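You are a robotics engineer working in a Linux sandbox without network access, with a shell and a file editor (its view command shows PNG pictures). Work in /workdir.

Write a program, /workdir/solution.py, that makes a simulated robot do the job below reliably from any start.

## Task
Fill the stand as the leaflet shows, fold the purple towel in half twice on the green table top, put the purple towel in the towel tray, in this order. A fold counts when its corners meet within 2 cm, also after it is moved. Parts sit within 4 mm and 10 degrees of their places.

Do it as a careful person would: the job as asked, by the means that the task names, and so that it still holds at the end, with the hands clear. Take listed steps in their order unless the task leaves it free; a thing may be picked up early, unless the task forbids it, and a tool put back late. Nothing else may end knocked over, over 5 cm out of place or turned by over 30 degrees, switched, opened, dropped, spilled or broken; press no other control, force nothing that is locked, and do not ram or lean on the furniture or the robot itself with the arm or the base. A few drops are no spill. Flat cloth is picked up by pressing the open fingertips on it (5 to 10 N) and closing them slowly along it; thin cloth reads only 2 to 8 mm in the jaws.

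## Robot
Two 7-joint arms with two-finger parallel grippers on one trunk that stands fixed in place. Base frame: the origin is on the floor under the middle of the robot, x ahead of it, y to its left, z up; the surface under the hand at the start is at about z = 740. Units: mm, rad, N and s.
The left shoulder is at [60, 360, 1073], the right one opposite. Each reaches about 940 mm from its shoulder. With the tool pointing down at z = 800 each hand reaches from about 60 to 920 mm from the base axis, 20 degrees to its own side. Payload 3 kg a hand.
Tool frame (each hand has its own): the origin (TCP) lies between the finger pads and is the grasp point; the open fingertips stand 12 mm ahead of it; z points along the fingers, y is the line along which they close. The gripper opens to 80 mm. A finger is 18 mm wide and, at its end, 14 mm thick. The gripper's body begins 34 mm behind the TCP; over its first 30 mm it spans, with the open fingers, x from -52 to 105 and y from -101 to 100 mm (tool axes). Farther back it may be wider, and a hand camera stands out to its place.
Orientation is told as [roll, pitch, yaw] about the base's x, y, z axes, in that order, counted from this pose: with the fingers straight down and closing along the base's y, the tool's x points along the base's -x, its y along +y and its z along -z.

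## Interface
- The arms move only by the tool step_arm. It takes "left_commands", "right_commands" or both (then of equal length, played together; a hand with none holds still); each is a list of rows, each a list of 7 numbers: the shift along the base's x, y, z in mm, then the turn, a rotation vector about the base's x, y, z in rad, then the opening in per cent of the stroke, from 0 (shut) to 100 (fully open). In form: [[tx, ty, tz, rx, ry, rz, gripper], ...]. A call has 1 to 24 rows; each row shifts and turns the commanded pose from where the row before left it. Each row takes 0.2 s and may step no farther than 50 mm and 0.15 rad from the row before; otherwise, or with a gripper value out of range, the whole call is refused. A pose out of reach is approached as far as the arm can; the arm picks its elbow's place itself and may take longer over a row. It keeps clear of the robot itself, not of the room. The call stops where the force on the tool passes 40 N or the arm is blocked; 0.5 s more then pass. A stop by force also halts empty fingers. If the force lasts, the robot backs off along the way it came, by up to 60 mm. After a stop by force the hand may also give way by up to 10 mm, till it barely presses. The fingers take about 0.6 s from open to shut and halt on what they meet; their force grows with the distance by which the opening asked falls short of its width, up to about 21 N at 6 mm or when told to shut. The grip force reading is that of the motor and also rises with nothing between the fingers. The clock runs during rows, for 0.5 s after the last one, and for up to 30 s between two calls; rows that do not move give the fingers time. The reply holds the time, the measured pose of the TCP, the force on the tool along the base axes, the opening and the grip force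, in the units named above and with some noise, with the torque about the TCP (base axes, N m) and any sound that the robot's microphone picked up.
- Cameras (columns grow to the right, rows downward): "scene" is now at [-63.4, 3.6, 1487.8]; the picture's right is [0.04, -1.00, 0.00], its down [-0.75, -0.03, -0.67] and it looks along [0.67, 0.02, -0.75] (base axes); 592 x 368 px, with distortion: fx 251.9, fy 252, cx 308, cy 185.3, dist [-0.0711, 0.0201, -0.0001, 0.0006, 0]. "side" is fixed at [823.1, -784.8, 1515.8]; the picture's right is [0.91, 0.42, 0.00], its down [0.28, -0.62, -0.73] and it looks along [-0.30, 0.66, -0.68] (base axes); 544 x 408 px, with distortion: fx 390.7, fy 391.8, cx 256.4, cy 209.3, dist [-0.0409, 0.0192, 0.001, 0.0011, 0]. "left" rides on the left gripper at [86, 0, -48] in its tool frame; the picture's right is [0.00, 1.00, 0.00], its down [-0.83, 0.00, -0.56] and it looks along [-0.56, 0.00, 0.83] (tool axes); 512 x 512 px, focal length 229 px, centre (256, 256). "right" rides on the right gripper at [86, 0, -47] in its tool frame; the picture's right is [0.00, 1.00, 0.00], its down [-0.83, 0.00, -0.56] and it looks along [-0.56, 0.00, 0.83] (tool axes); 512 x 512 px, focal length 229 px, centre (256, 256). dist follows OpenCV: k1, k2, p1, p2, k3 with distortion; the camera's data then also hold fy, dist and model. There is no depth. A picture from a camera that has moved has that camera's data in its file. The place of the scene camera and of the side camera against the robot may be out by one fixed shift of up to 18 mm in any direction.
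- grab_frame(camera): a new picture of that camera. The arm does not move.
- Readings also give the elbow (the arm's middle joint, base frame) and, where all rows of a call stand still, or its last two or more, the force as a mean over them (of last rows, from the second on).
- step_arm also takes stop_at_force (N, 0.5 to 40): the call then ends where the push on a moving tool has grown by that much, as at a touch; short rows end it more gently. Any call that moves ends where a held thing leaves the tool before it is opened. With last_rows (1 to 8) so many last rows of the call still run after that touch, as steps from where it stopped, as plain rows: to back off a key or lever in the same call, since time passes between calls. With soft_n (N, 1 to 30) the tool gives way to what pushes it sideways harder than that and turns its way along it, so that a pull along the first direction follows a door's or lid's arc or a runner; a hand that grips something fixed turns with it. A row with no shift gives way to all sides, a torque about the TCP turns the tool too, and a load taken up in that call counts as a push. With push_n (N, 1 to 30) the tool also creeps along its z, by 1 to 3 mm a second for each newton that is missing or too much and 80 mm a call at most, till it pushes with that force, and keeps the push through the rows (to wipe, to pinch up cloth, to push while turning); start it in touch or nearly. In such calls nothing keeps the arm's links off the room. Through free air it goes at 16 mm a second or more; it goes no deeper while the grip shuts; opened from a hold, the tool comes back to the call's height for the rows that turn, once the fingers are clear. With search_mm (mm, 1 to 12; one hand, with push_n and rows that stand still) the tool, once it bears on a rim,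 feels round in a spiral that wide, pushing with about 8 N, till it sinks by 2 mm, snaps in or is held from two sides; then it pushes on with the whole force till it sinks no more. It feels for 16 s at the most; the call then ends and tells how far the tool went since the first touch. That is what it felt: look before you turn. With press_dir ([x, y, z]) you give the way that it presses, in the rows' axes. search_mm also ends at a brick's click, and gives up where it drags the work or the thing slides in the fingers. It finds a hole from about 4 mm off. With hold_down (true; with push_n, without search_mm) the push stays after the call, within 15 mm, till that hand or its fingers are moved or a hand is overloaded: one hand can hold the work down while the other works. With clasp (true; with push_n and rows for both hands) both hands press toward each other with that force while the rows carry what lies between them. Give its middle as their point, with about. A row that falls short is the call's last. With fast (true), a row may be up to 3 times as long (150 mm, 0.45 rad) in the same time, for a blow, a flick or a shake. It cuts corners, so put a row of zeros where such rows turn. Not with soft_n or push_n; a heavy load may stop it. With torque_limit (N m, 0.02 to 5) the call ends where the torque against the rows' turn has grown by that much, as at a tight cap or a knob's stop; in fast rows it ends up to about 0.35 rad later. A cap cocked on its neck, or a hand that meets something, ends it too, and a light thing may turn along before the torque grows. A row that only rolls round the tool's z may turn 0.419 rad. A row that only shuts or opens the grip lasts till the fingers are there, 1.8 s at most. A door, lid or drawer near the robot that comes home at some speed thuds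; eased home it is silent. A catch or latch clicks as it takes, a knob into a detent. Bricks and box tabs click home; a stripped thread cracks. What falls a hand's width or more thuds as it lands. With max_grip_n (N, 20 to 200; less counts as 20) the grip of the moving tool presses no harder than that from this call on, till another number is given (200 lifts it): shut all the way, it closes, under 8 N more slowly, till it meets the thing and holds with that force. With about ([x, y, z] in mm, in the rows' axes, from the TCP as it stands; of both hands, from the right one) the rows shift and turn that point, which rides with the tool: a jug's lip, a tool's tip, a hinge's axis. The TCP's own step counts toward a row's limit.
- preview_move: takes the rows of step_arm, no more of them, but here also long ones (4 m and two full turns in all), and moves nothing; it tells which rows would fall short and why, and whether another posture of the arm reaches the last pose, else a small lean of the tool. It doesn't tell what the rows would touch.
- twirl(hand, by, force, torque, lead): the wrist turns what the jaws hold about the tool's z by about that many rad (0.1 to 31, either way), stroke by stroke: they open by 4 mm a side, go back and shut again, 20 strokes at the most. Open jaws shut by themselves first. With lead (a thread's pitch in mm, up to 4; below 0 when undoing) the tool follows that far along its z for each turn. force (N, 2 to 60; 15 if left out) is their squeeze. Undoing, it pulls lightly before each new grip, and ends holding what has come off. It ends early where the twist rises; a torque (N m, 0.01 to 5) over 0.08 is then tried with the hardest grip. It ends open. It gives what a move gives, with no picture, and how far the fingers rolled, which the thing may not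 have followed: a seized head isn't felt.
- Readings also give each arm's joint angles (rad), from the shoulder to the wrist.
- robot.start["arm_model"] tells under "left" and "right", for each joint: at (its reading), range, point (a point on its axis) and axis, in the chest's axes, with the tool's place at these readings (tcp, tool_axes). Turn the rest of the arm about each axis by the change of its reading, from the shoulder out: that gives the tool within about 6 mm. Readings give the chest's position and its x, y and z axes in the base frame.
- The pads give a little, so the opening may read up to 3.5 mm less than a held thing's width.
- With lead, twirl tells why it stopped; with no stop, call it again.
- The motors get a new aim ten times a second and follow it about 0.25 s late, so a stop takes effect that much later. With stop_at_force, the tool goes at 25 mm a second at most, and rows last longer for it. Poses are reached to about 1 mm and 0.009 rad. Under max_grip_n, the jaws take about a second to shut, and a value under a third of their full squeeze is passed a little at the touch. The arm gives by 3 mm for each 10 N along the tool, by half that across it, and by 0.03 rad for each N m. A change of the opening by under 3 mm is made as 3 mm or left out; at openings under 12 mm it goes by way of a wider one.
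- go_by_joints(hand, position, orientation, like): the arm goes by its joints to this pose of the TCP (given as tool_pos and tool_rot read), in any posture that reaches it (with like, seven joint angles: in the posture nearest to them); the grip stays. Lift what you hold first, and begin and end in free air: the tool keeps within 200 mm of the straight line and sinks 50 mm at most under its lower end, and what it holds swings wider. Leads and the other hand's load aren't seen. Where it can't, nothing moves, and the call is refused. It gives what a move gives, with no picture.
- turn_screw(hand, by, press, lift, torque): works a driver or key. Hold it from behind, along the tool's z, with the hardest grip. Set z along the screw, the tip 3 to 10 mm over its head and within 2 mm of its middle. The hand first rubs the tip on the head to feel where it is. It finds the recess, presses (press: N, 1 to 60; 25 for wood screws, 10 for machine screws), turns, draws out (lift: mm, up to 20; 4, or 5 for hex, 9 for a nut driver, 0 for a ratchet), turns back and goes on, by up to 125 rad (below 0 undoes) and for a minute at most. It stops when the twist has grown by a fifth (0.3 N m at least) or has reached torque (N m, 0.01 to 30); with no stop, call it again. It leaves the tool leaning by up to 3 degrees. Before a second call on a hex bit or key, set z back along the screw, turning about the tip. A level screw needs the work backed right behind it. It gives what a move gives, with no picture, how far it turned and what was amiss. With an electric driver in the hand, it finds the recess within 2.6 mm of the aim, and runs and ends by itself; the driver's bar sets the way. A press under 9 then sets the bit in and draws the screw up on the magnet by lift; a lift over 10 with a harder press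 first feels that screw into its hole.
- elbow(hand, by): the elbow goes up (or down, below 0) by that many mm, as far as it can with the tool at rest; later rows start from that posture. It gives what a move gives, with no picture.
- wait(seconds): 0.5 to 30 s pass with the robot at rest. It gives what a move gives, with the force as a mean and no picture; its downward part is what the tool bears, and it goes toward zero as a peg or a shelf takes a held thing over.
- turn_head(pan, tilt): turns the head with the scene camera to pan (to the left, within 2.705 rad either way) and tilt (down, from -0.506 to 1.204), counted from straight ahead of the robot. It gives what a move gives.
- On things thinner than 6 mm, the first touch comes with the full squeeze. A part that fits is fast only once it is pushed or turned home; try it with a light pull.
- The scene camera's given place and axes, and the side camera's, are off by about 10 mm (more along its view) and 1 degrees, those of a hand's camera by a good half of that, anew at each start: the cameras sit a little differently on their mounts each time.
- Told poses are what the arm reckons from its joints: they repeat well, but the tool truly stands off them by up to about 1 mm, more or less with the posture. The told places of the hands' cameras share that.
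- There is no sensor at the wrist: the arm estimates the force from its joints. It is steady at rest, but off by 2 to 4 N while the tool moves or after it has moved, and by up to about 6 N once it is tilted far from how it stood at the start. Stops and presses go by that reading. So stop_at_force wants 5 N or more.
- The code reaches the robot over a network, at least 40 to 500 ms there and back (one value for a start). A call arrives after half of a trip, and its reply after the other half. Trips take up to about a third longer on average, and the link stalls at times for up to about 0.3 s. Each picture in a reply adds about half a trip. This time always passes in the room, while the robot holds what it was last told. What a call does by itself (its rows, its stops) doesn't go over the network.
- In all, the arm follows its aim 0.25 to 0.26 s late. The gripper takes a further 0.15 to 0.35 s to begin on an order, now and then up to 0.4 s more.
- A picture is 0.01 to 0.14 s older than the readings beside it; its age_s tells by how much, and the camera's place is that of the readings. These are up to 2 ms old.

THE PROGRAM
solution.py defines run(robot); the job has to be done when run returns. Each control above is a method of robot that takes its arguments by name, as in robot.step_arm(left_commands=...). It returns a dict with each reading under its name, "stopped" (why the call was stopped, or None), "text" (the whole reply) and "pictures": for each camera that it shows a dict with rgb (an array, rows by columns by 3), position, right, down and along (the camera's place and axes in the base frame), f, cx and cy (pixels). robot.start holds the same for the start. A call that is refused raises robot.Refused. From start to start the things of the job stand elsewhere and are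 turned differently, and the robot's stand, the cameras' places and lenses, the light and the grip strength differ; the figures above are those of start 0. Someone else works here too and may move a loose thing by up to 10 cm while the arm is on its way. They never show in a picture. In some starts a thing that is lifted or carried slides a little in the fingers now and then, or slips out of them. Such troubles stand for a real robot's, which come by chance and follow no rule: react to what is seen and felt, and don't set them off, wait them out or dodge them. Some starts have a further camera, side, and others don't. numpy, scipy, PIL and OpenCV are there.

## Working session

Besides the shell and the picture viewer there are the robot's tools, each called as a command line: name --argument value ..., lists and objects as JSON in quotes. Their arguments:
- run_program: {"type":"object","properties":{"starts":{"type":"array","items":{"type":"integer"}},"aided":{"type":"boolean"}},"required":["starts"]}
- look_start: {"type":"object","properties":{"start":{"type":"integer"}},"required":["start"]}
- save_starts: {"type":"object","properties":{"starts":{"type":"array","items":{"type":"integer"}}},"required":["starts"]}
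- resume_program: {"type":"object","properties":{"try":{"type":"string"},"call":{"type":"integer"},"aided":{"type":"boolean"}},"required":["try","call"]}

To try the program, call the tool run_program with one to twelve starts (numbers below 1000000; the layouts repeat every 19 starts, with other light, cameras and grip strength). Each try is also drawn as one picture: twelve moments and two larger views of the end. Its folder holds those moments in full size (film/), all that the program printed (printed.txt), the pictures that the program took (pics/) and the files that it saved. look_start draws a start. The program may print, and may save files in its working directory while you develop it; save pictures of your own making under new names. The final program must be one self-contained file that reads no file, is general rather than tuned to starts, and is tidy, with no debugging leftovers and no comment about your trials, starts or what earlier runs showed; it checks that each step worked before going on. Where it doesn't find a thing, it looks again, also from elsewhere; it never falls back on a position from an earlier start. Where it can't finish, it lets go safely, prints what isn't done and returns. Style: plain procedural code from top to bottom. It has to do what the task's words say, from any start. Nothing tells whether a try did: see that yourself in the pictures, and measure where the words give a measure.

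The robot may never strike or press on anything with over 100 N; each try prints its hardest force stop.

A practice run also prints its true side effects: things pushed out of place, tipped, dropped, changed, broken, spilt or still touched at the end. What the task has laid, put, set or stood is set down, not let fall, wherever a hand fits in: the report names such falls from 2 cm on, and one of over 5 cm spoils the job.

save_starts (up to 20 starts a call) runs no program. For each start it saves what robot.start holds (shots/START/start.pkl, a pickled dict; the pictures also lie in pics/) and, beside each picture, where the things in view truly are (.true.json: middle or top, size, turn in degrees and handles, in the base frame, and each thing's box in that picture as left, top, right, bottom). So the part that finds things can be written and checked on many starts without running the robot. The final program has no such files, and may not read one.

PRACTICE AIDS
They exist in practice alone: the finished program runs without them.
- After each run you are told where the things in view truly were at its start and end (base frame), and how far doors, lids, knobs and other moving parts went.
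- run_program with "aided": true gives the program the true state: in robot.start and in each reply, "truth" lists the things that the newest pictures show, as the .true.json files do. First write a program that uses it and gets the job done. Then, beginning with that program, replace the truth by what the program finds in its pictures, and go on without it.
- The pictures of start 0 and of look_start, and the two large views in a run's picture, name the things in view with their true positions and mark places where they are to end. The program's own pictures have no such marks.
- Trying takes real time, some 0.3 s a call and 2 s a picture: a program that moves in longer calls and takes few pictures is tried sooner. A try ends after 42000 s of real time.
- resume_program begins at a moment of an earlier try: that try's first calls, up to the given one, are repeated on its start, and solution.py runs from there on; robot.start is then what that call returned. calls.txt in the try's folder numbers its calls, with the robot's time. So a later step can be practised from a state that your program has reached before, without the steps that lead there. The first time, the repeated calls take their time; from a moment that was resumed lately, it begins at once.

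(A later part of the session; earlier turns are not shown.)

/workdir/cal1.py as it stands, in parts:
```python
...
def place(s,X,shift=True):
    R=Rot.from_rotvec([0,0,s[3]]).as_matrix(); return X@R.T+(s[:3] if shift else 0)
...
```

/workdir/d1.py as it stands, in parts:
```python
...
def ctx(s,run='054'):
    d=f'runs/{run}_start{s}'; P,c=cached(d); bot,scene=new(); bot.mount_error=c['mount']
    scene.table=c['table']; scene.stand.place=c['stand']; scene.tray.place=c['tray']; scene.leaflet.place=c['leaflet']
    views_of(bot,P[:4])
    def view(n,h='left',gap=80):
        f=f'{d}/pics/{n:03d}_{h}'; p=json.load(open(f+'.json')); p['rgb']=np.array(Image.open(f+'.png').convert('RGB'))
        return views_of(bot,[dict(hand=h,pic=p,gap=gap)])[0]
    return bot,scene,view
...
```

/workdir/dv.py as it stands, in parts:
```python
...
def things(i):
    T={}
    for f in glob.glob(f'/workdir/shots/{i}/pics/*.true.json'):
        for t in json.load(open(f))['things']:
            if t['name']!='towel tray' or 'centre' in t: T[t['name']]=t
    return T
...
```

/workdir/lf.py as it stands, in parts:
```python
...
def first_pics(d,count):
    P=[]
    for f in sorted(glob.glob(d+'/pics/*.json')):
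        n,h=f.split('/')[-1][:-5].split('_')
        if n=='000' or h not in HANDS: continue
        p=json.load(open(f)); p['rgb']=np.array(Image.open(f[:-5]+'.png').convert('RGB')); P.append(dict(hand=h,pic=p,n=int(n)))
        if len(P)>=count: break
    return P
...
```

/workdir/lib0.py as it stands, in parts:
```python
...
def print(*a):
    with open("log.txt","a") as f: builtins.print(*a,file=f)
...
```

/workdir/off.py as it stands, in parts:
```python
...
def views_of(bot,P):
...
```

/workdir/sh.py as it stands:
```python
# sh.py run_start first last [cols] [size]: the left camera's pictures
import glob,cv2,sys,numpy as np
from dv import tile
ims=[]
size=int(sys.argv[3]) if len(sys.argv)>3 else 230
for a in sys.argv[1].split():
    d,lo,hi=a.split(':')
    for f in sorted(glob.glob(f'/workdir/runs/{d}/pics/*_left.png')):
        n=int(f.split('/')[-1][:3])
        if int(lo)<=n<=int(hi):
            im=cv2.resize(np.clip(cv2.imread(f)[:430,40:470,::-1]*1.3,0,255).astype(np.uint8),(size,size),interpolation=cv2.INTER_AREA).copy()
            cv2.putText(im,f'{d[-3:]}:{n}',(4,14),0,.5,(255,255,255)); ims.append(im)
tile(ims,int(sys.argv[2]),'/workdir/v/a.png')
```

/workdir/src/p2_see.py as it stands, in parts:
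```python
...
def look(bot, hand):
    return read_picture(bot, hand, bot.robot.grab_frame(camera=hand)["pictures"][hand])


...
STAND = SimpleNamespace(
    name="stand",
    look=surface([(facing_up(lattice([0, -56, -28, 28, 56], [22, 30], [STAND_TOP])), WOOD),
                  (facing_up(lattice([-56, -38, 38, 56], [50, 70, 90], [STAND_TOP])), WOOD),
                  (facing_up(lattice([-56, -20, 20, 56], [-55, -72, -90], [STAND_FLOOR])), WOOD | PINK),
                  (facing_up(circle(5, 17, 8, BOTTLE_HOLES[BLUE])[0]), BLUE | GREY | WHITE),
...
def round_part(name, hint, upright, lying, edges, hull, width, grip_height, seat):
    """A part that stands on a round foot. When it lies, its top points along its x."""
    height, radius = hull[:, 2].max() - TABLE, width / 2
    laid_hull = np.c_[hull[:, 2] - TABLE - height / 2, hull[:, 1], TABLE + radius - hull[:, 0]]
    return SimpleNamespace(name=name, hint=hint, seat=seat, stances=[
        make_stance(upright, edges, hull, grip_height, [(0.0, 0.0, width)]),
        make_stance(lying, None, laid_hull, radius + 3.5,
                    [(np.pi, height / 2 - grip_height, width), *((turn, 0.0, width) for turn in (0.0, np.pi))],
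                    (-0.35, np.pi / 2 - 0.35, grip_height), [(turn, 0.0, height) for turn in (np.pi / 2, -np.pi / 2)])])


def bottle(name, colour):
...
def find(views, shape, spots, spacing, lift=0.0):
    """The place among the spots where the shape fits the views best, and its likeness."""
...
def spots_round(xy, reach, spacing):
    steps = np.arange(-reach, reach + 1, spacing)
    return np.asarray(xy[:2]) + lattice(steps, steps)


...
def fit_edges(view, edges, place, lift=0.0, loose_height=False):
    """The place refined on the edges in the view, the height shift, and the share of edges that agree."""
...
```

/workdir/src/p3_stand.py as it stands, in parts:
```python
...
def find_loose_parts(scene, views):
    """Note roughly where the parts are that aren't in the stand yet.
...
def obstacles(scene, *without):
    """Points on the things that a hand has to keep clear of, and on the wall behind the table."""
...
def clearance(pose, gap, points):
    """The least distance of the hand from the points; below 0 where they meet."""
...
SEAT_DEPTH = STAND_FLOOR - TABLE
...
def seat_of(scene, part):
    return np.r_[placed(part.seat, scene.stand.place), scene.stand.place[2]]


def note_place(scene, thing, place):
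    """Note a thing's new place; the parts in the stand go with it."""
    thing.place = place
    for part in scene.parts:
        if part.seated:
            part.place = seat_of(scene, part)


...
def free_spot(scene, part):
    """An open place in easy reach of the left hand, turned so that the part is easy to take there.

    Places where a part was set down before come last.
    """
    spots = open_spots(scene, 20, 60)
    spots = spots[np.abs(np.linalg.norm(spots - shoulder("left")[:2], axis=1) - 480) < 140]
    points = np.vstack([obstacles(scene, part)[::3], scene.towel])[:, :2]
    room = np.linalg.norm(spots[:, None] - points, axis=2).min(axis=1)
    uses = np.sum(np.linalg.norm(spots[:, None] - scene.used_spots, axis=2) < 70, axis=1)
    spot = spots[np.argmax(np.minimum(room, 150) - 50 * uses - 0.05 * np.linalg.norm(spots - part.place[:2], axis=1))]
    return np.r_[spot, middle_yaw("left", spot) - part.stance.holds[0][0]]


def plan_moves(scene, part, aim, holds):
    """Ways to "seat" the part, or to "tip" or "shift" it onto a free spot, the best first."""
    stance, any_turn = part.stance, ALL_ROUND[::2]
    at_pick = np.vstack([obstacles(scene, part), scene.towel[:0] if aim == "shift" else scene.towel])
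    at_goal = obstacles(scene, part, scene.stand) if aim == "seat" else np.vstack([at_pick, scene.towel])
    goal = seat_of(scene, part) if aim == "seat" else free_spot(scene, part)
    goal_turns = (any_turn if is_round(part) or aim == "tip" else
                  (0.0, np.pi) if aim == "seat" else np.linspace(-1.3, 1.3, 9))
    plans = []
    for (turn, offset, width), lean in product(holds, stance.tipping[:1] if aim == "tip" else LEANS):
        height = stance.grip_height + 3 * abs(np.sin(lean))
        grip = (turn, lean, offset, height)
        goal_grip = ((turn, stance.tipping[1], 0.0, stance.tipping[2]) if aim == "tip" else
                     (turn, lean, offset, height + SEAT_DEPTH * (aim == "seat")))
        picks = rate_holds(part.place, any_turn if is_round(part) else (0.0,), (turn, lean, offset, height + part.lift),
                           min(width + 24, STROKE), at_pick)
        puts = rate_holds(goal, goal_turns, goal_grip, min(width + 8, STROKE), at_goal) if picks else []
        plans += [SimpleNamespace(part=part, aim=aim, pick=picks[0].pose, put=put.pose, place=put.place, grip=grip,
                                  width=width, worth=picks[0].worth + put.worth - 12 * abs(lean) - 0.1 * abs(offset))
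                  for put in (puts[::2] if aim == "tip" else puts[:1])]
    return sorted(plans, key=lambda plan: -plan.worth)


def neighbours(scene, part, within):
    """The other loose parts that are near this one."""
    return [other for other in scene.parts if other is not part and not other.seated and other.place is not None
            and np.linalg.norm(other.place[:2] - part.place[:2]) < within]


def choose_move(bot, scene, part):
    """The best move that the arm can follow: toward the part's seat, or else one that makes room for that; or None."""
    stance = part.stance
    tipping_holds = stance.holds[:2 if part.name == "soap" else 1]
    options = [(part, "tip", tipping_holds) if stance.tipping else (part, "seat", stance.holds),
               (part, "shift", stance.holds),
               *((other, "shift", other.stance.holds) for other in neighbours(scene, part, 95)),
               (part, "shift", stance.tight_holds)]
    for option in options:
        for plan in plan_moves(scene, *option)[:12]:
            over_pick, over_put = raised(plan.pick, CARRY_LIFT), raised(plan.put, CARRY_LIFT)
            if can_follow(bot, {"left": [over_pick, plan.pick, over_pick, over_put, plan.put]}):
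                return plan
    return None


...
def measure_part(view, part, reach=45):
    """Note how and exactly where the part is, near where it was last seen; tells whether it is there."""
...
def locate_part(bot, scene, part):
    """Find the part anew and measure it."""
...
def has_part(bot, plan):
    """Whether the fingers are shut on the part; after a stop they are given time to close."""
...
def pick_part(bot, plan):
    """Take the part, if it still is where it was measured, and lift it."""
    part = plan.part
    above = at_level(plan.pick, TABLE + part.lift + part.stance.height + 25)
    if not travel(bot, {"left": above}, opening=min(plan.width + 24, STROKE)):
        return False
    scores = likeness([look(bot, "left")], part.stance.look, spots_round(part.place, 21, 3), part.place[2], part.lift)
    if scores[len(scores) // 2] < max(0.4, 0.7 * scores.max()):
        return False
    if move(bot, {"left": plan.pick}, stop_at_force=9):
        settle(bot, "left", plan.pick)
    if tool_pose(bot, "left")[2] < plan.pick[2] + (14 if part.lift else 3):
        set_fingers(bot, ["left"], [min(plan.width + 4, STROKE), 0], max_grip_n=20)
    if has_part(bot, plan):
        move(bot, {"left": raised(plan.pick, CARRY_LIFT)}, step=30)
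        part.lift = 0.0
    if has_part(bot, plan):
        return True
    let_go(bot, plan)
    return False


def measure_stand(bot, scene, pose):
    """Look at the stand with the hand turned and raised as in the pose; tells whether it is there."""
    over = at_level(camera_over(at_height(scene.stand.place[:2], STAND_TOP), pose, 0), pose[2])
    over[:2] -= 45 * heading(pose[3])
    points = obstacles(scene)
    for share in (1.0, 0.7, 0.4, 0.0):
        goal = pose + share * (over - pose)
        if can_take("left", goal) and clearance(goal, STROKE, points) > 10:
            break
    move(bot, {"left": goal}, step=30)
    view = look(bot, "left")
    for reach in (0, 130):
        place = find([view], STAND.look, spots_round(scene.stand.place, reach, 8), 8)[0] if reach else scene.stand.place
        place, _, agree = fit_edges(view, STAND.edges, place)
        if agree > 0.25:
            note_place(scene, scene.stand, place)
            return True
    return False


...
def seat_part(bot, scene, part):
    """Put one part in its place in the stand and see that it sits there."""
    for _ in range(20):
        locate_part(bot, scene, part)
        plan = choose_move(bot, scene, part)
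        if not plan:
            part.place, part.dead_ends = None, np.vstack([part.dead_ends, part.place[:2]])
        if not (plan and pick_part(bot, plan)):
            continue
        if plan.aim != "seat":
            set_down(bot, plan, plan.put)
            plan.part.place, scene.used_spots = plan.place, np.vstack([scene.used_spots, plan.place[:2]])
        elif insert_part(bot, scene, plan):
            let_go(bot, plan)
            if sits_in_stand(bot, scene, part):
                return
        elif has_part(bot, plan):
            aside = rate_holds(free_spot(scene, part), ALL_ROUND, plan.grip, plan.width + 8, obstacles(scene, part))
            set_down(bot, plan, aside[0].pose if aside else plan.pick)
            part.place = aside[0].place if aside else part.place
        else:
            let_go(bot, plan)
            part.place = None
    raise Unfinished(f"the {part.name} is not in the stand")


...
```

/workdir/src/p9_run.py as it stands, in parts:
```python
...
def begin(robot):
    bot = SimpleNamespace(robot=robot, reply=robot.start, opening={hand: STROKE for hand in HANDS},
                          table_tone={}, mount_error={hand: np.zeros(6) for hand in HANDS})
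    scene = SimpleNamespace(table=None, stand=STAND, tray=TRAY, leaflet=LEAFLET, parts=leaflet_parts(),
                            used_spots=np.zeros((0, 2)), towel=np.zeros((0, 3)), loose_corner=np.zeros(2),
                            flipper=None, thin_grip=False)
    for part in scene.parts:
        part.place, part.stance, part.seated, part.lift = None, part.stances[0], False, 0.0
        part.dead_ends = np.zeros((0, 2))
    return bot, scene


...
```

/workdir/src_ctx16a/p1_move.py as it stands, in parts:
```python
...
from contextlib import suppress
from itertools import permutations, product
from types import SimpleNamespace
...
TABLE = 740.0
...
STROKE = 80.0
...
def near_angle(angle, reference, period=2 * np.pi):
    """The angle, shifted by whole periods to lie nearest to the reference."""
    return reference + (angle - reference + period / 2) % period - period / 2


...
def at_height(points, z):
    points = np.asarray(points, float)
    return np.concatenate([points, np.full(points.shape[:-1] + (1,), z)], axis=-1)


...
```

View /workdir/v/a.png

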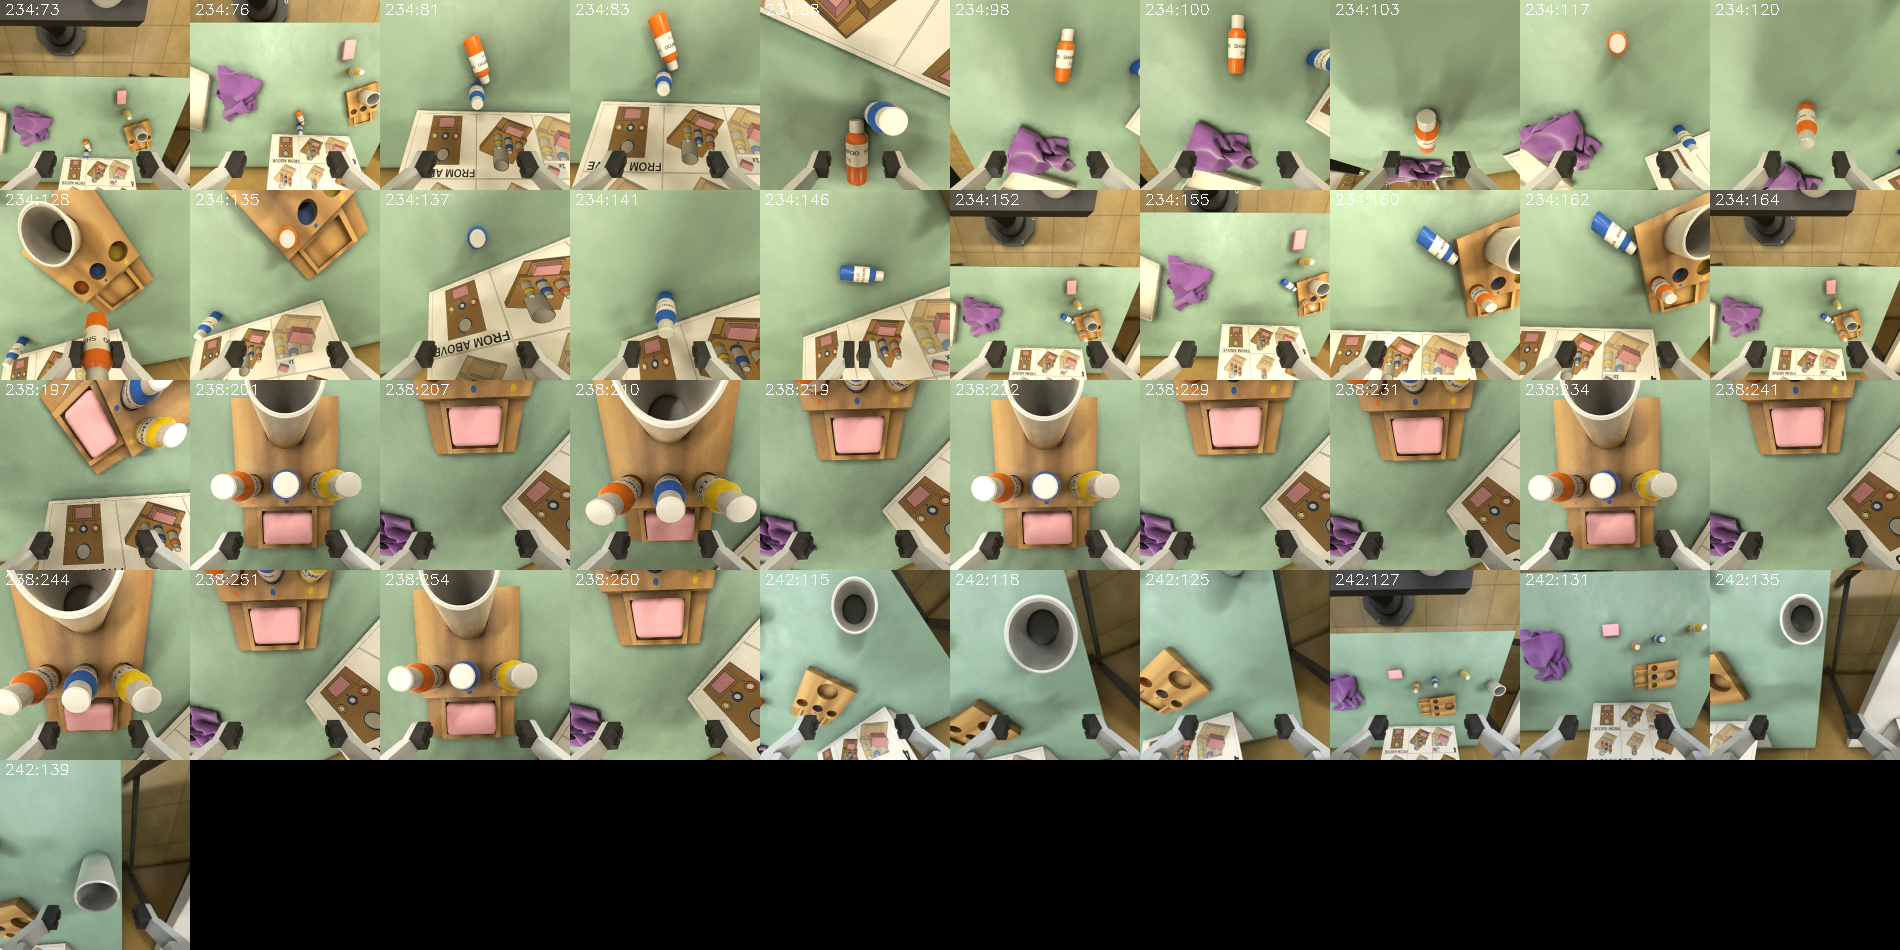

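View /workdir/v/b.png

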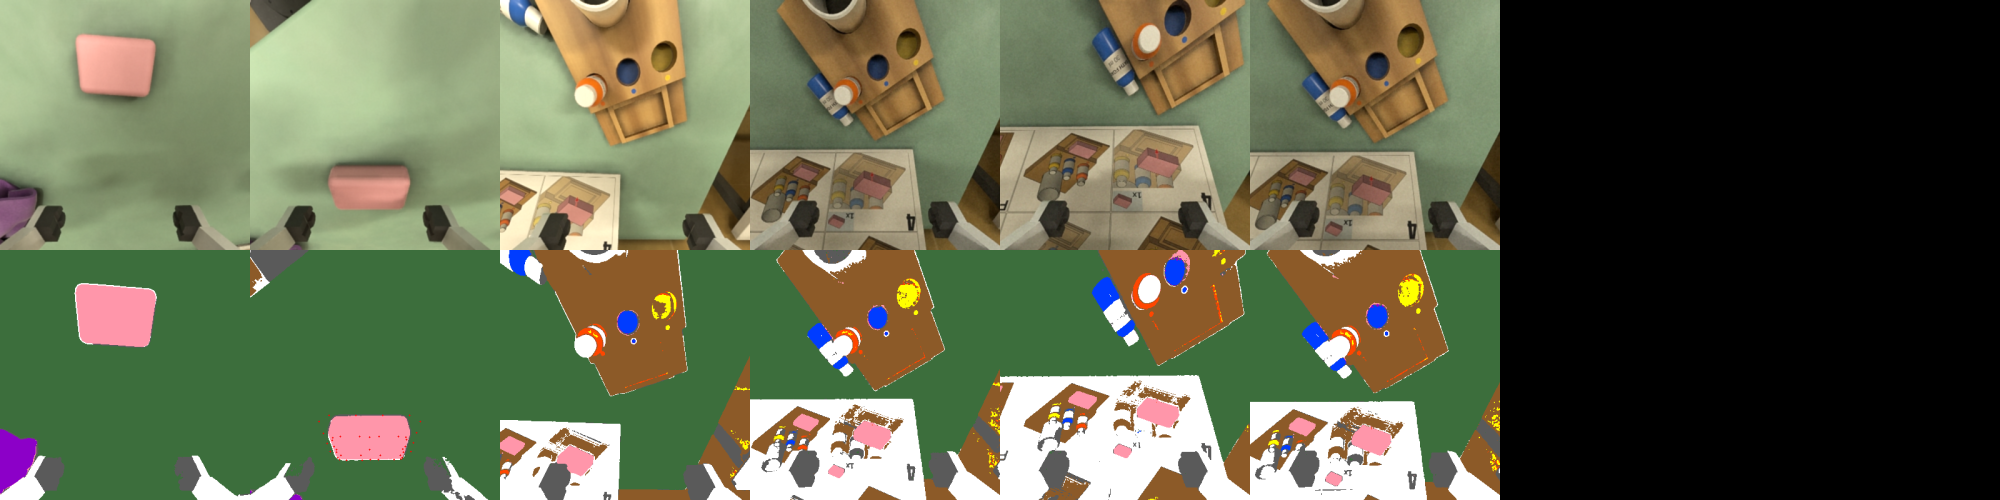

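```bash
cd /workdir && cp -r src src_ctx16b && python3 - <<'E'
def sub(f,a,b):
    s=open(f).read(); assert s.count(a)==1,(f,a,s.count(a)); open(f,'w').write(s.replace(a,b))
P='src/p3_stand.py'
# pre-pick check
sub(P,'''    """Take the part, if it still is where it was measured, and lift it."""
''','''    """Take the part, if it still is where it was measured, and lift it.

    Where a doubt about its place has once proved wrong, a weaker likeness is enough.
    """
''')
sub(P,'''    if scores[len(scores) // 2] < max(0.4, 0.7 * scores.max()):
        return False
''','''    confirmed = np.linalg.norm(part.place[:2] - part.doubted_at) < 4
    if scores[len(scores) // 2] < (0.25 if confirmed else max(0.4, 0.7 * scores.max())):
        part.doubted_at = part.place[:2]
        return False
''')
sub('src/p9_run.py','part.dead_ends = np.zeros((0, 2))','part.dead_ends, part.doubted_at = np.zeros((0, 2)), np.zeros(2)')
# cramped parts
sub('src/p2_see.py','''(-0.35, np.pi / 2 - 0.35, grip_height), [(turn, 0.0, height) for turn in (np.pi / 2, -np.pi / 2)])])''',
'''(-0.35, np.pi / 2 - 0.35, grip_height),
                    [(0.0, 0.0, width), (np.pi, 0.0, width), (0.0, -24.0, width), (np.pi, 24.0, width),
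                     (np.pi / 2, 0.0, height), (-np.pi / 2, 0.0, height)])])''')
sub(P,'''def plan_moves(scene, part, aim, holds):
    """Ways to "seat" the part, or to "tip" or "shift" it onto a free spot, the best first."""
''','''def plan_moves(scene, part, aim, holds, slack=24.0):
    """Ways to "seat" the part, or to "tip" or "shift" it onto a free spot, the best first.

    The slack is how much wider than the part the fingers open.
    """
''')
sub(P,'''        height = stance.grip_height + 3 * abs(np.sin(lean))
''','''        height, gap = stance.grip_height + 3 * abs(np.sin(lean)), min(width + slack, STROKE)
''')
sub(P,'''                           min(width + 24, STROKE), at_pick)''','''                           gap, at_pick)''')
sub(P,'''                                  width=width, worth=picks[0].worth + put.worth - 12 * abs(lean) - 0.1 * abs(offset))''',
'''                                  width=width, gap=gap,
                                  worth=picks[0].worth + put.worth - 12 * abs(lean) - 0.1 * abs(offset))''')
sub(P,'opening=min(plan.width + 24, STROKE)):','opening=plan.gap):')
sub(P,'''def neighbours(scene, part, within):
    """The other loose parts that are near this one."""
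    return [other for other in scene.parts if other is not part and not other.seated and other.place is not None
            and np.linalg.norm(other.place[:2] - part.place[:2]) < within]
''','''def neighbours(scene, part, within, seated=False):
    """The other loose or seated parts that are near this one, the nearest first."""
    def distance(other):
        return np.linalg.norm(other.place[:2] - part.place[:2])

    others = [other for other in scene.parts if other is not part and other.place is not None]
    return sorted((other for other in others if other.seated == seated and distance(other) < within), key=distance)
''')
sub(P,'''               (part, "shift", stance.tight_holds)]
''','''               (part, "shift", stance.tight_holds, 9.0),
               *((other, "shift", other.stance.holds) for other in neighbours(scene, part, 110, seated=True))]
''')
sub(P,'''        part.lift = 0.0
    if has_part(bot, plan):
        return True
''','''        part.lift, part.seated = 0.0, False
    if has_part(bot, plan):
        return True
''')
sub(P,'''    """Put one part in its place in the stand and see that it sits there."""
    for _ in range(20):
        locate_part(bot, scene, part)
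        plan = choose_move(bot, scene, part)
        if not plan:
            part.place, part.dead_ends = None, np.vstack([part.dead_ends, part.place[:2]])
        if not (plan and pick_part(bot, plan)):
            continue
        if plan.aim != "seat":
''','''    """Put one part in its place in the stand and see that it sits there.

    An earlier part that was taken out to make room goes back in first.
    """
    earlier = list(takewhile(lambda other: other is not part, scene.parts))
    for _ in range(20):
        locate_part(bot, scene, part)
        plan = choose_move(bot, scene, part)
        taken_out = [other for other in earlier if not other.seated]
        if not plan:
            part.place, part.dead_ends = None, np.vstack([part.dead_ends, part.place[:2]])
        elif plan.aim == "seat" and taken_out:
            seat_part(bot, scene, taken_out[0])
        elif not pick_part(bot, plan):
            continue
        elif plan.aim != "seat":
''')
sub('src/p1_move.py','import permutations, product','import permutations, product, takewhile')
# free spots away from the table's edge
sub(P,'''    Places where a part was set down before come last.
''','''    Places near the table's edge, and those where a part was set down before, come last.
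''')
sub(P,'''    spot = spots[np.argmax(np.minimum(room, 150) - 50 * uses - 0.05 * np.linalg.norm(spots - part.place[:2], axis=1))]
''','''    to_edge = np.abs(spots[:, None] - scene.table).min(axis=(1, 2))
    worth = np.minimum(room, 150) + 0.7 * np.minimum(to_edge, 170) - 50 * uses
    spot = spots[np.argmax(worth - 0.05 * np.linalg.norm(spots - part.place[:2], axis=1))]
''')
E
cat > d2.py <<'E'
from d1 import *
G=choose_move.__globals__; G['can_follow']=lambda *a:True
def state(s,stand,seated,loose):
    bot,scene,view=ctx(s); find_loose_parts(scene,views_of(bot,first_pics(f'runs/054_start{s}',4))); scene.stand.place=np.array(stand,float)
    for p in scene.parts[:seated]: p.seated,p.lift=True,SEAT_DEPTH; p.place=seat_of(scene,p)
    return bot,scene,view
for s,stand,n,pl in ((234,(655,565,np.radians(111)),162,(599,444,0)),(239,(526,491,np.radians(123)),317,(575,427,0))):
    bot,scene,view=state(s,stand,2,0); part=scene.parts[2]; part.place=np.array(pl,float); print(s,measure_part(view(n),part),part.place)
    for _ in range(5):
        plan=choose_move(bot,scene,part)
        if not plan: print('  no plan'); break
        print('  ',plan.part.name,plan.aim,'grip',np.array(plan.grip),'gap',plan.gap,'room %.1f'%clearance(plan.pick,plan.gap,obstacles(scene,plan.part)),'pick',plan.pick,'to',plan.place)
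        if plan.aim=='seat': break
        plan.part.place,plan.part.lift,plan.part.seated=plan.place,0.,False
        if plan.aim=='tip': plan.part.stance=plan.part.stances[0]
bot,scene,view=state(242,(663,394,np.radians(8)),0,0); p=scene.parts[0]; p.stance=p.stances[1]; print('242 free spot',free_spot(scene,p),scene.table.ravel())
bot,scene,view=ctx(238); print('238 first stand place',scene.stand.place,'true end [466 364 0.58]')
for n in (107,128,150,157,159,169,181,183,185,188,191,195,197,201,207,210,219,222,229,231,234,241,244,251,254,260,379,386):
    v=view(n); a=fit_edges(v,STAND.edges,scene.stand.place); b=fit_edges(v,STAND.edges,np.array([466,364,.576])); f=find([v],STAND.look,spots_round(scene.stand.place,130,8),8)
    soap_=scene.parts[4]; soap_.place=np.array([502,312,.576]); soap_.seated,soap_.lift=True,SEAT_DEPTH; ok=measure_part(v,soap_)
    print(n,v.origin.round(),'from old',a[0],'%.2f'%a[2],'from true',b[0],'%.2f'%b[2],'find',f[0],'%.2f'%f[1],'soap',ok,soap_.place)
E
timeout 200 python3 d2.py; python3 sh.py "054_start238:98:197" 8 200
```

```text
234 True [599.63 444.94   1.  ]
   beaker shift grip [ 0.  0.  0. 56.] gap 75.0 room 27.9 pick [595.72 542.24 802.    -0.42   0.     0.  ] to [528.   272.    -0.97]
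  no plan
239 True [575.18 428.54   0.59]
   shampoo shift grip [ 0.  0.  0. 50.] gap 51.0 room 17.0 pick [554.87 458.48 796.    -0.47   0.     0.  ] to [496.   244.    -1.05]
   bath foam shift grip [-1.57  0.    0.   17.  ] gap 80.0 room 4.8 pick [575.18 428.54 757.    -0.98   0.     0.  ] to [376.   164.    -5.46]
   bath foam shift grip [ 3.14  0.    0.   17.  ] gap 51.0 room 20.3 pick [376.   164.   757.    -2.32   0.     0.  ] to [376.   164.    -4.48]
   bath foam shift grip [ 3.14  0.    0.   17.  ] gap 51.0 room 19.4 pick [376.   164.   757.    -1.34   0.     0.  ] to [376.   164.    -4.48]
   bath foam shift grip [ 3.14  0.    0.   17.  ] gap 51.0 room 19.4 pick [376.   164.   757.    -1.34   0.     0.  ] to [376.   164.    -4.48]
242 free spot [640.   144.    -4.28] [ 300. -696. 1036.  696.]
238 first stand place [472.74 353.69   0.58] true end [466 364 0.58]
107 [448. 394. 955.] from old [472.54 353.46   0.58] 0.72 from true [472.54 353.46   0.58] 0.72 find [473.17 353.83   0.6 ] 0.96 soap False [502.   312.     0.58]
128 [484. 398. 931.] from old [472.64 353.36   0.58] 0.61 from true [470.55 356.54   0.58] 0.36 find [471.41 352.69   0.61] 0.97 soap False [502.   312.     0.58]
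150 [427. 342. 943.] from old [472.24 353.43   0.58] 0.60 from true [464.15 365.94   0.58] 0.31 find [475.24 353.94   0.55] 0.97 soap False [502.   312.     0.58]
157 [511. 373. 955.] from old [472.25 354.24   0.58] 0.32 from true [468.93 359.24   0.58] 0.19 find [473.58 354.09   0.59] 1.00 soap False [502.   312.     0.58]
159 [560. 125. 895.] from old [472.74 353.69   0.58] 0.00 from true [466.   364.     0.58] 0.00 find [574.74 290.69   2.29] 0.50 soap False [502.   312.     0.58]
169 [448. 394. 943.] from old [472.05 353.39   0.58] 0.39 from true [465.08 364.09   0.58] 0.28 find [468.12 355.81   0.57] 0.97 soap False [502.   312.     0.58]
181 [509. 300. 901.] from old [471.84 354.29   0.58] 0.06 from true [466.26 363.57   0.58] 0.09 find [522.74 324.19  -1.02] 0.57 soap True [501.71 311.92   0.57]
183 [448. 393. 935.] from old [470.03 356.8    0.57] 0.28 from true [465.73 363.64   0.57] 0.39 find [466.38 362.72   0.58] 0.98 soap True [503.11 306.94   0.57]
185 [507. 304. 901.] from old [471.37 354.16   0.59] 0.08 from true [466.27 363.65   0.57] 0.10 find [507.66 328.85  -1.02] 0.55 soap True [501.93 311.57   0.57]
188 [ 300.  333. 1187.] from old [465.15 362.99   0.57] 0.47 from true [465.15 363.02   0.57] 0.47 find [466.64 365.59   0.56] 0.97 soap True [523.19 315.75   0.6 ]
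191 [ 481.  212. 1188.] from old [466.88 363.65   0.57] 0.41 from true [466.88 363.65   0.57] 0.41 find [466.6  366.83   0.57] 1.00 soap True [501.27 310.94   0.56]
195 [469. 359. 917.] from old [471.35 354.94   0.57] 0.19 from true [465.95 363.58   0.57] 0.25 find [466.15 364.89   0.57] 1.00 soap True [504.44 306.52   0.57]
197 [495. 314. 916.] from old [472.13 354.4    0.57] 0.15 from true [466.24 363.72   0.57] 0.20 find [470.74 367.69  -2.65] 0.98 soap True [501.29 311.87   0.57]
201 [469. 357. 891.] from old [471.73 354.24   0.57] 0.26 from true [465.88 363.27   0.57] 0.36 find [465.98 363.39   0.57] 0.98 soap True [504.21 306.67   0.58]
207 [498. 313. 917.] from old [473.02 354.01   0.57] 0.11 from true [466.28 363.42   0.58] 0.11 find [475.74 332.69   2.19] 0.67 soap True [501.82 311.51   0.57]
210 [451. 381. 876.] from old [471.84 353.65   0.57] 0.22 from true [465.66 363.3    0.57] 0.39 find [467.63 359.09   0.57] 0.96 soap True [502.2  309.49   0.58]
219 [489. 321. 916.] from old [472.27 354.36   0.57] 0.14 from true [466.6  363.28   0.57] 0.20 find [475.74 347.69  -2.56] 0.83 soap True [501.64 311.47   0.57]
222 [468. 359. 892.] from old [472.56 352.49   0.57] 0.23 from true [465.7  363.15   0.57] 0.38 find [465.8  362.57   0.57] 0.98 soap True [503.2  306.32   0.57]
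229 [497. 314. 917.] from old [472.34 354.83   0.57] 0.11 from true [466.24 363.52   0.57] 0.13 find [489.24 345.69  -0.88] 0.66 soap True [501.51 311.61   0.57]
231 [501. 329. 917.] from old [472.81 353.99   0.57] 0.12 from true [466.63 363.41   0.57] 0.21 find [477.24 350.19  -2.58] 0.83 soap True [501.78 311.66   0.57]
234 [476. 363. 892.] from old [471.23 354.63   0.57] 0.26 from true [465.64 363.3    0.57] 0.39 find [466.23 363.43   0.59] 0.98 soap True [504.21 306.63   0.57]
241 [505. 319. 917.] from old [472.78 354.4    0.57] 0.12 from true [466.53 363.24   0.57] 0.14 find [506.24 349.44  -0.95] 0.67 soap True [502.08 311.48   0.57]
244 [463. 389. 876.] from old [471.43 354.03   0.57] 0.21 from true [465.49 363.68   0.57] 0.31 find [463.84 360.69   0.56] 0.96 soap True [501.8  309.66   0.58]
251 [503. 330. 918.] from old [472.49 354.17   0.57] 0.11 from true [466.32 363.68   0.57] 0.22 find [474.74 354.69  -2.58] 0.83 soap True [501.38 311.91   0.57]
254 [477. 364. 891.] from old [471.62 354.3    0.57] 0.23 from true [465.81 363.34   0.57] 0.36 find [465.89 363.2    0.59] 0.98 soap True [504.25 306.97   0.58]
260 [505. 320. 917.] from old [472.64 354.53   0.57] 0.11 from true [466.7  363.19   0.57] 0.16 find [462.74 347.69  -2.36] 0.74 soap True [502.11 311.4    0.57]
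379 [468. 358. 891.] from old [470.99 354.95   0.57] 0.24 from true [465.7  363.21   0.57] 0.39 find [465.57 363.44   0.57] 0.98 soap True [503.51 306.06   0.57]
386 [497. 314. 918.] from old [472.02 354.53   0.57] 0.13 from true [465.93 363.42   0.57] 0.13 find [489.74 345.94  -0.87] 0.66 soap True [501.29 311.51   0.57]
```

View /workdir/v/a.png

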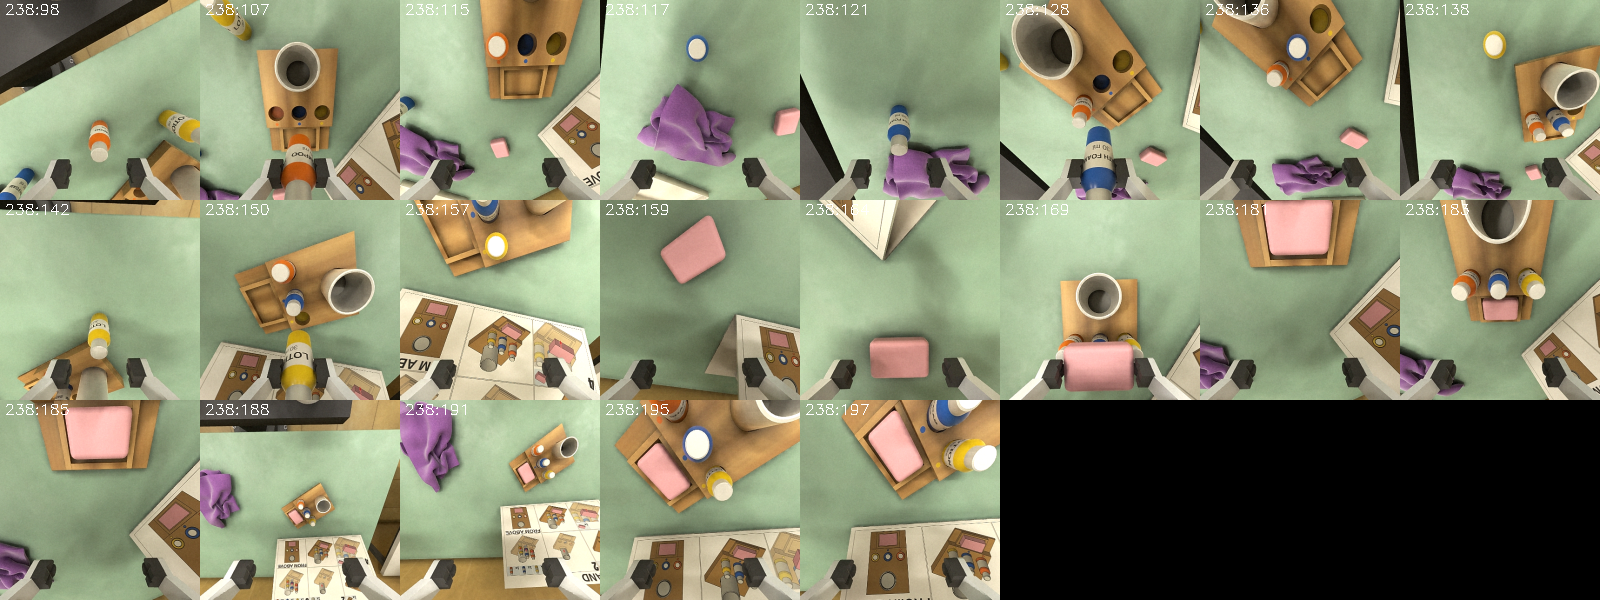

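```bash
cd /workdir && python3 - <<'E'
def sub(f,a,b):
    s=open(f).read(); assert s.count(a)==1,(f,a,s.count(a)); open(f,'w').write(s.replace(a,b))
sub('src/p3_stand.py','''    view = look(bot, "left")
    for reach in (0, 130):
        place = find([view], STAND.look, spots_round(scene.stand.place, reach, 8), 8)[0] if reach else scene.stand.place
        place, _, agree = fit_edges(view, STAND.edges, place)
        if agree > 0.25:
            note_place(scene, scene.stand, place)
            return True
    return False
''','''    place, agree = fit_stand(look(bot, "left"), scene.stand.place)
    if agree > 0.25:
        note_place(scene, scene.stand, place)
    return agree > 0.25
''')
sub('src/p3_stand.py','''def measure_stand(bot, scene, pose):
''','''def fit_stand(view, last_place):
    """The stand's place and the share of its edges that agree; after a weak fit it is also sought farther round."""
    place, _, agree = fit_edges(view, STAND.edges, last_place)
    if agree < 0.45:
        rough = find([view], STAND.look, spots_round(last_place, 130, 8), 8)[0]
        other_place, _, other_agree = fit_edges(view, STAND.edges, rough)
        if other_agree > agree + 0.04 * (agree > 0.25):
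            return other_place, other_agree
    return place, agree


def measure_stand(bot, scene, pose):
''')
E
cat > d3.py <<'E'
from d1 import *
# stand fit on recorded views
for s,run in ((238,'054'),(241,'054'),(239,'054'),(224,'053'),(229,'053'),(231,'053'),(232,'053')):
    bot,scene,view=ctx(s,run); out=[]
    for f in sorted(glob.glob(f'runs/{run}_start{s}/pics/*_left.png'))[9:38]:
        n=int(f.split('/')[-1][:3]); v=view(n)
        if v.origin[2]>1000 or np.linalg.norm(v.origin[:2]-scene.stand.place[:2])>75: continue
        p,a=fit_stand(v,scene.stand.place)
        if a>.25: out.append(f'{n}:{np.linalg.norm(p[:2]-scene.stand.place[:2]):.0f}/{near_angle(p[2]-scene.stand.place[2],0):.2f}')
    print(s,' '.join(out),flush=True)
E
cat > d4.py <<'E'
import sys,glob,time
from off import *
src=sys.argv[1]; T=true_scene
exec(''.join(open(f).read() for f in sorted(glob.glob(f'/workdir/{src}/p[0-9]*.py'))))
can_follow=lambda *a:True
def recover(scene,part,log=None):
    for k in range(9):
        plan=choose_move(None,scene,part)
        if not plan: return 'X'
        if log is not None: log.append((plan.part.name,plan.aim,tuple(np.round(plan.grip,2)),plan.place.round(1)))
        if plan.aim=='seat': return k
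        plan.part.place,plan.part.lift,plan.part.seated=plan.place,0.,False
        scene.used_spots=np.vstack([scene.used_spots,plan.place[:2]])
        if plan.aim=='tip': plan.part.stance=plan.part.stances[0]
    return 'L'
def make(i,k):
    _,t=T(i); bot,scene=begin(SimpleNamespace(start={})); scene.table=t.table
    for a in ('stand','tray','leaflet'): getattr(scene,a).place=getattr(t,a).place
    for p,q in zip(scene.parts,t.parts): p.place=q.place.copy()
    c=things(i)['purple towel']['centre']; scene.towel=at_height(spots_round(c,90,24),TABLE+20)
    for p in scene.parts[:k]: p.seated,p.lift=True,SEAT_DEPTH; p.place=seat_of(scene,p)
    return scene,scene.parts[k]
rng=np.random.default_rng(0); res=[]; t0=time.time()
for i,pl in ((6,(599.6,444.9,1.0)),(11,(575.2,428.5,.59))):
    scene,part=make(i,2); part.stance=part.stances[1]; part.place=np.array(pl); log=[]; print(src,i,recover(scene,part,log),[l[:2] for l in log],flush=True)
for i in range(19):
    for k in (0,2):
        scene,part=make(i,k); part.stance=part.stances[1]; part.place[2]=rng.uniform(-3,3); res.append(recover(scene,part))
    if time.time()-t0>100: break
print(src,'lying',res)
print(src,'upright',[''.join(str(recover(*make(i,k))) for k in range(5)) for i in (0,1,2,6,10,11,13,14,15)])
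E
export OMP_NUM_THREADS=1; (timeout 170 python3 d4.py src > /tmp/n.txt 2>&1 & (timeout 170 python3 d4.py src_ctx16b > /tmp/o.txt 2>&1; ) & timeout 170 python3 d3.py > /tmp/s.txt 2>&1; wait); cat /tmp/s.txt /tmp/o.txt /tmp/n.txt
```

```text
238 83:0/0.00 92:0/0.00 107:0/0.00 115:1/-0.00 128:0/-0.00 136:1/-0.00 150:1/-0.00 157:1/-0.00 169:1/0.00 183:12/-0.01
241 66:1/0.00 73:2/0.00 86:1/0.00 93:3/0.01 105:2/0.01 114:3/0.01 129:2/0.01 138:3/0.01
239 44:0/-0.00 53:0/0.00 66:0/-0.00 75:0/0.00 90:0/0.00 128:0/0.00 131:0/0.00 133:0/0.00 149:0/0.00
224 43:0/0.00 51:1/0.00 64:0/0.00 73:1/0.00 98:0/-0.00 105:0/0.00 121:0/-0.00 128:1/-0.00 139:0/-0.00 150:4/-0.01 152:4/-0.01 154:4/-0.01
229 43:1/0.00 65:1/0.00 72:0/0.00 89:1/0.01 96:0/0.01 108:0/0.00 118:1/-0.00 147:1/0.00 158:1/-0.00
231 46:0/-0.00 68:0/0.00 79:0/0.00 91:0/-0.00 101:0/-0.00 152:0/0.00 159:0/0.00 171:0/0.00 179:0/0.00
232 46:0/-0.00 58:0/-0.00 72:0/0.00 82:0/0.00 96:0/-0.00 104:0/0.00 115:0/-0.00 123:0/0.00 138:0/-0.00 146:0/-0.00
src_ctx16b 6 X []
src_ctx16b 11 X []
src_ctx16b lying [1, 2, 1, 2, 1, 2, 1, 1, 2, 6, 'X', 1, 1, 1, 2, 2, 1, 1, 2, 1, 1, 1, 1, 1, 1, 1, 1, 3, 1, 2, 1, 1, 1, 2, 1, 1, 1, 1]
src_ctx16b upright ['00000', '00000', '00000', '00000', '00000', '00000', '00000', '00000', '00000']
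src 6 X [('beaker', 'shift')]
src 11 7 [('shampoo', 'shift'), ('bath foam', 'shift'), ('bath foam', 'shift'), ('bath foam', 'shift'), ('bath foam', 'shift'), ('bath foam', 'shift'), ('bath foam', 'tip'), ('bath foam', 'seat')]
src lying [1, 2, 1, 2, 2, 2, 1, 1, 2, 2, 'X', 1, 1, 1, 2, 8, 1, 1, 2, 1, 1, 1, 1, 1, 1, 1, 1, 3, 1, 2, 1, 1, 1, 2, 1, 1, 1, 1]
src upright ['00000', '00000', '00000', '00000', '00000', '00000', '00000', '00000', '00000']
```

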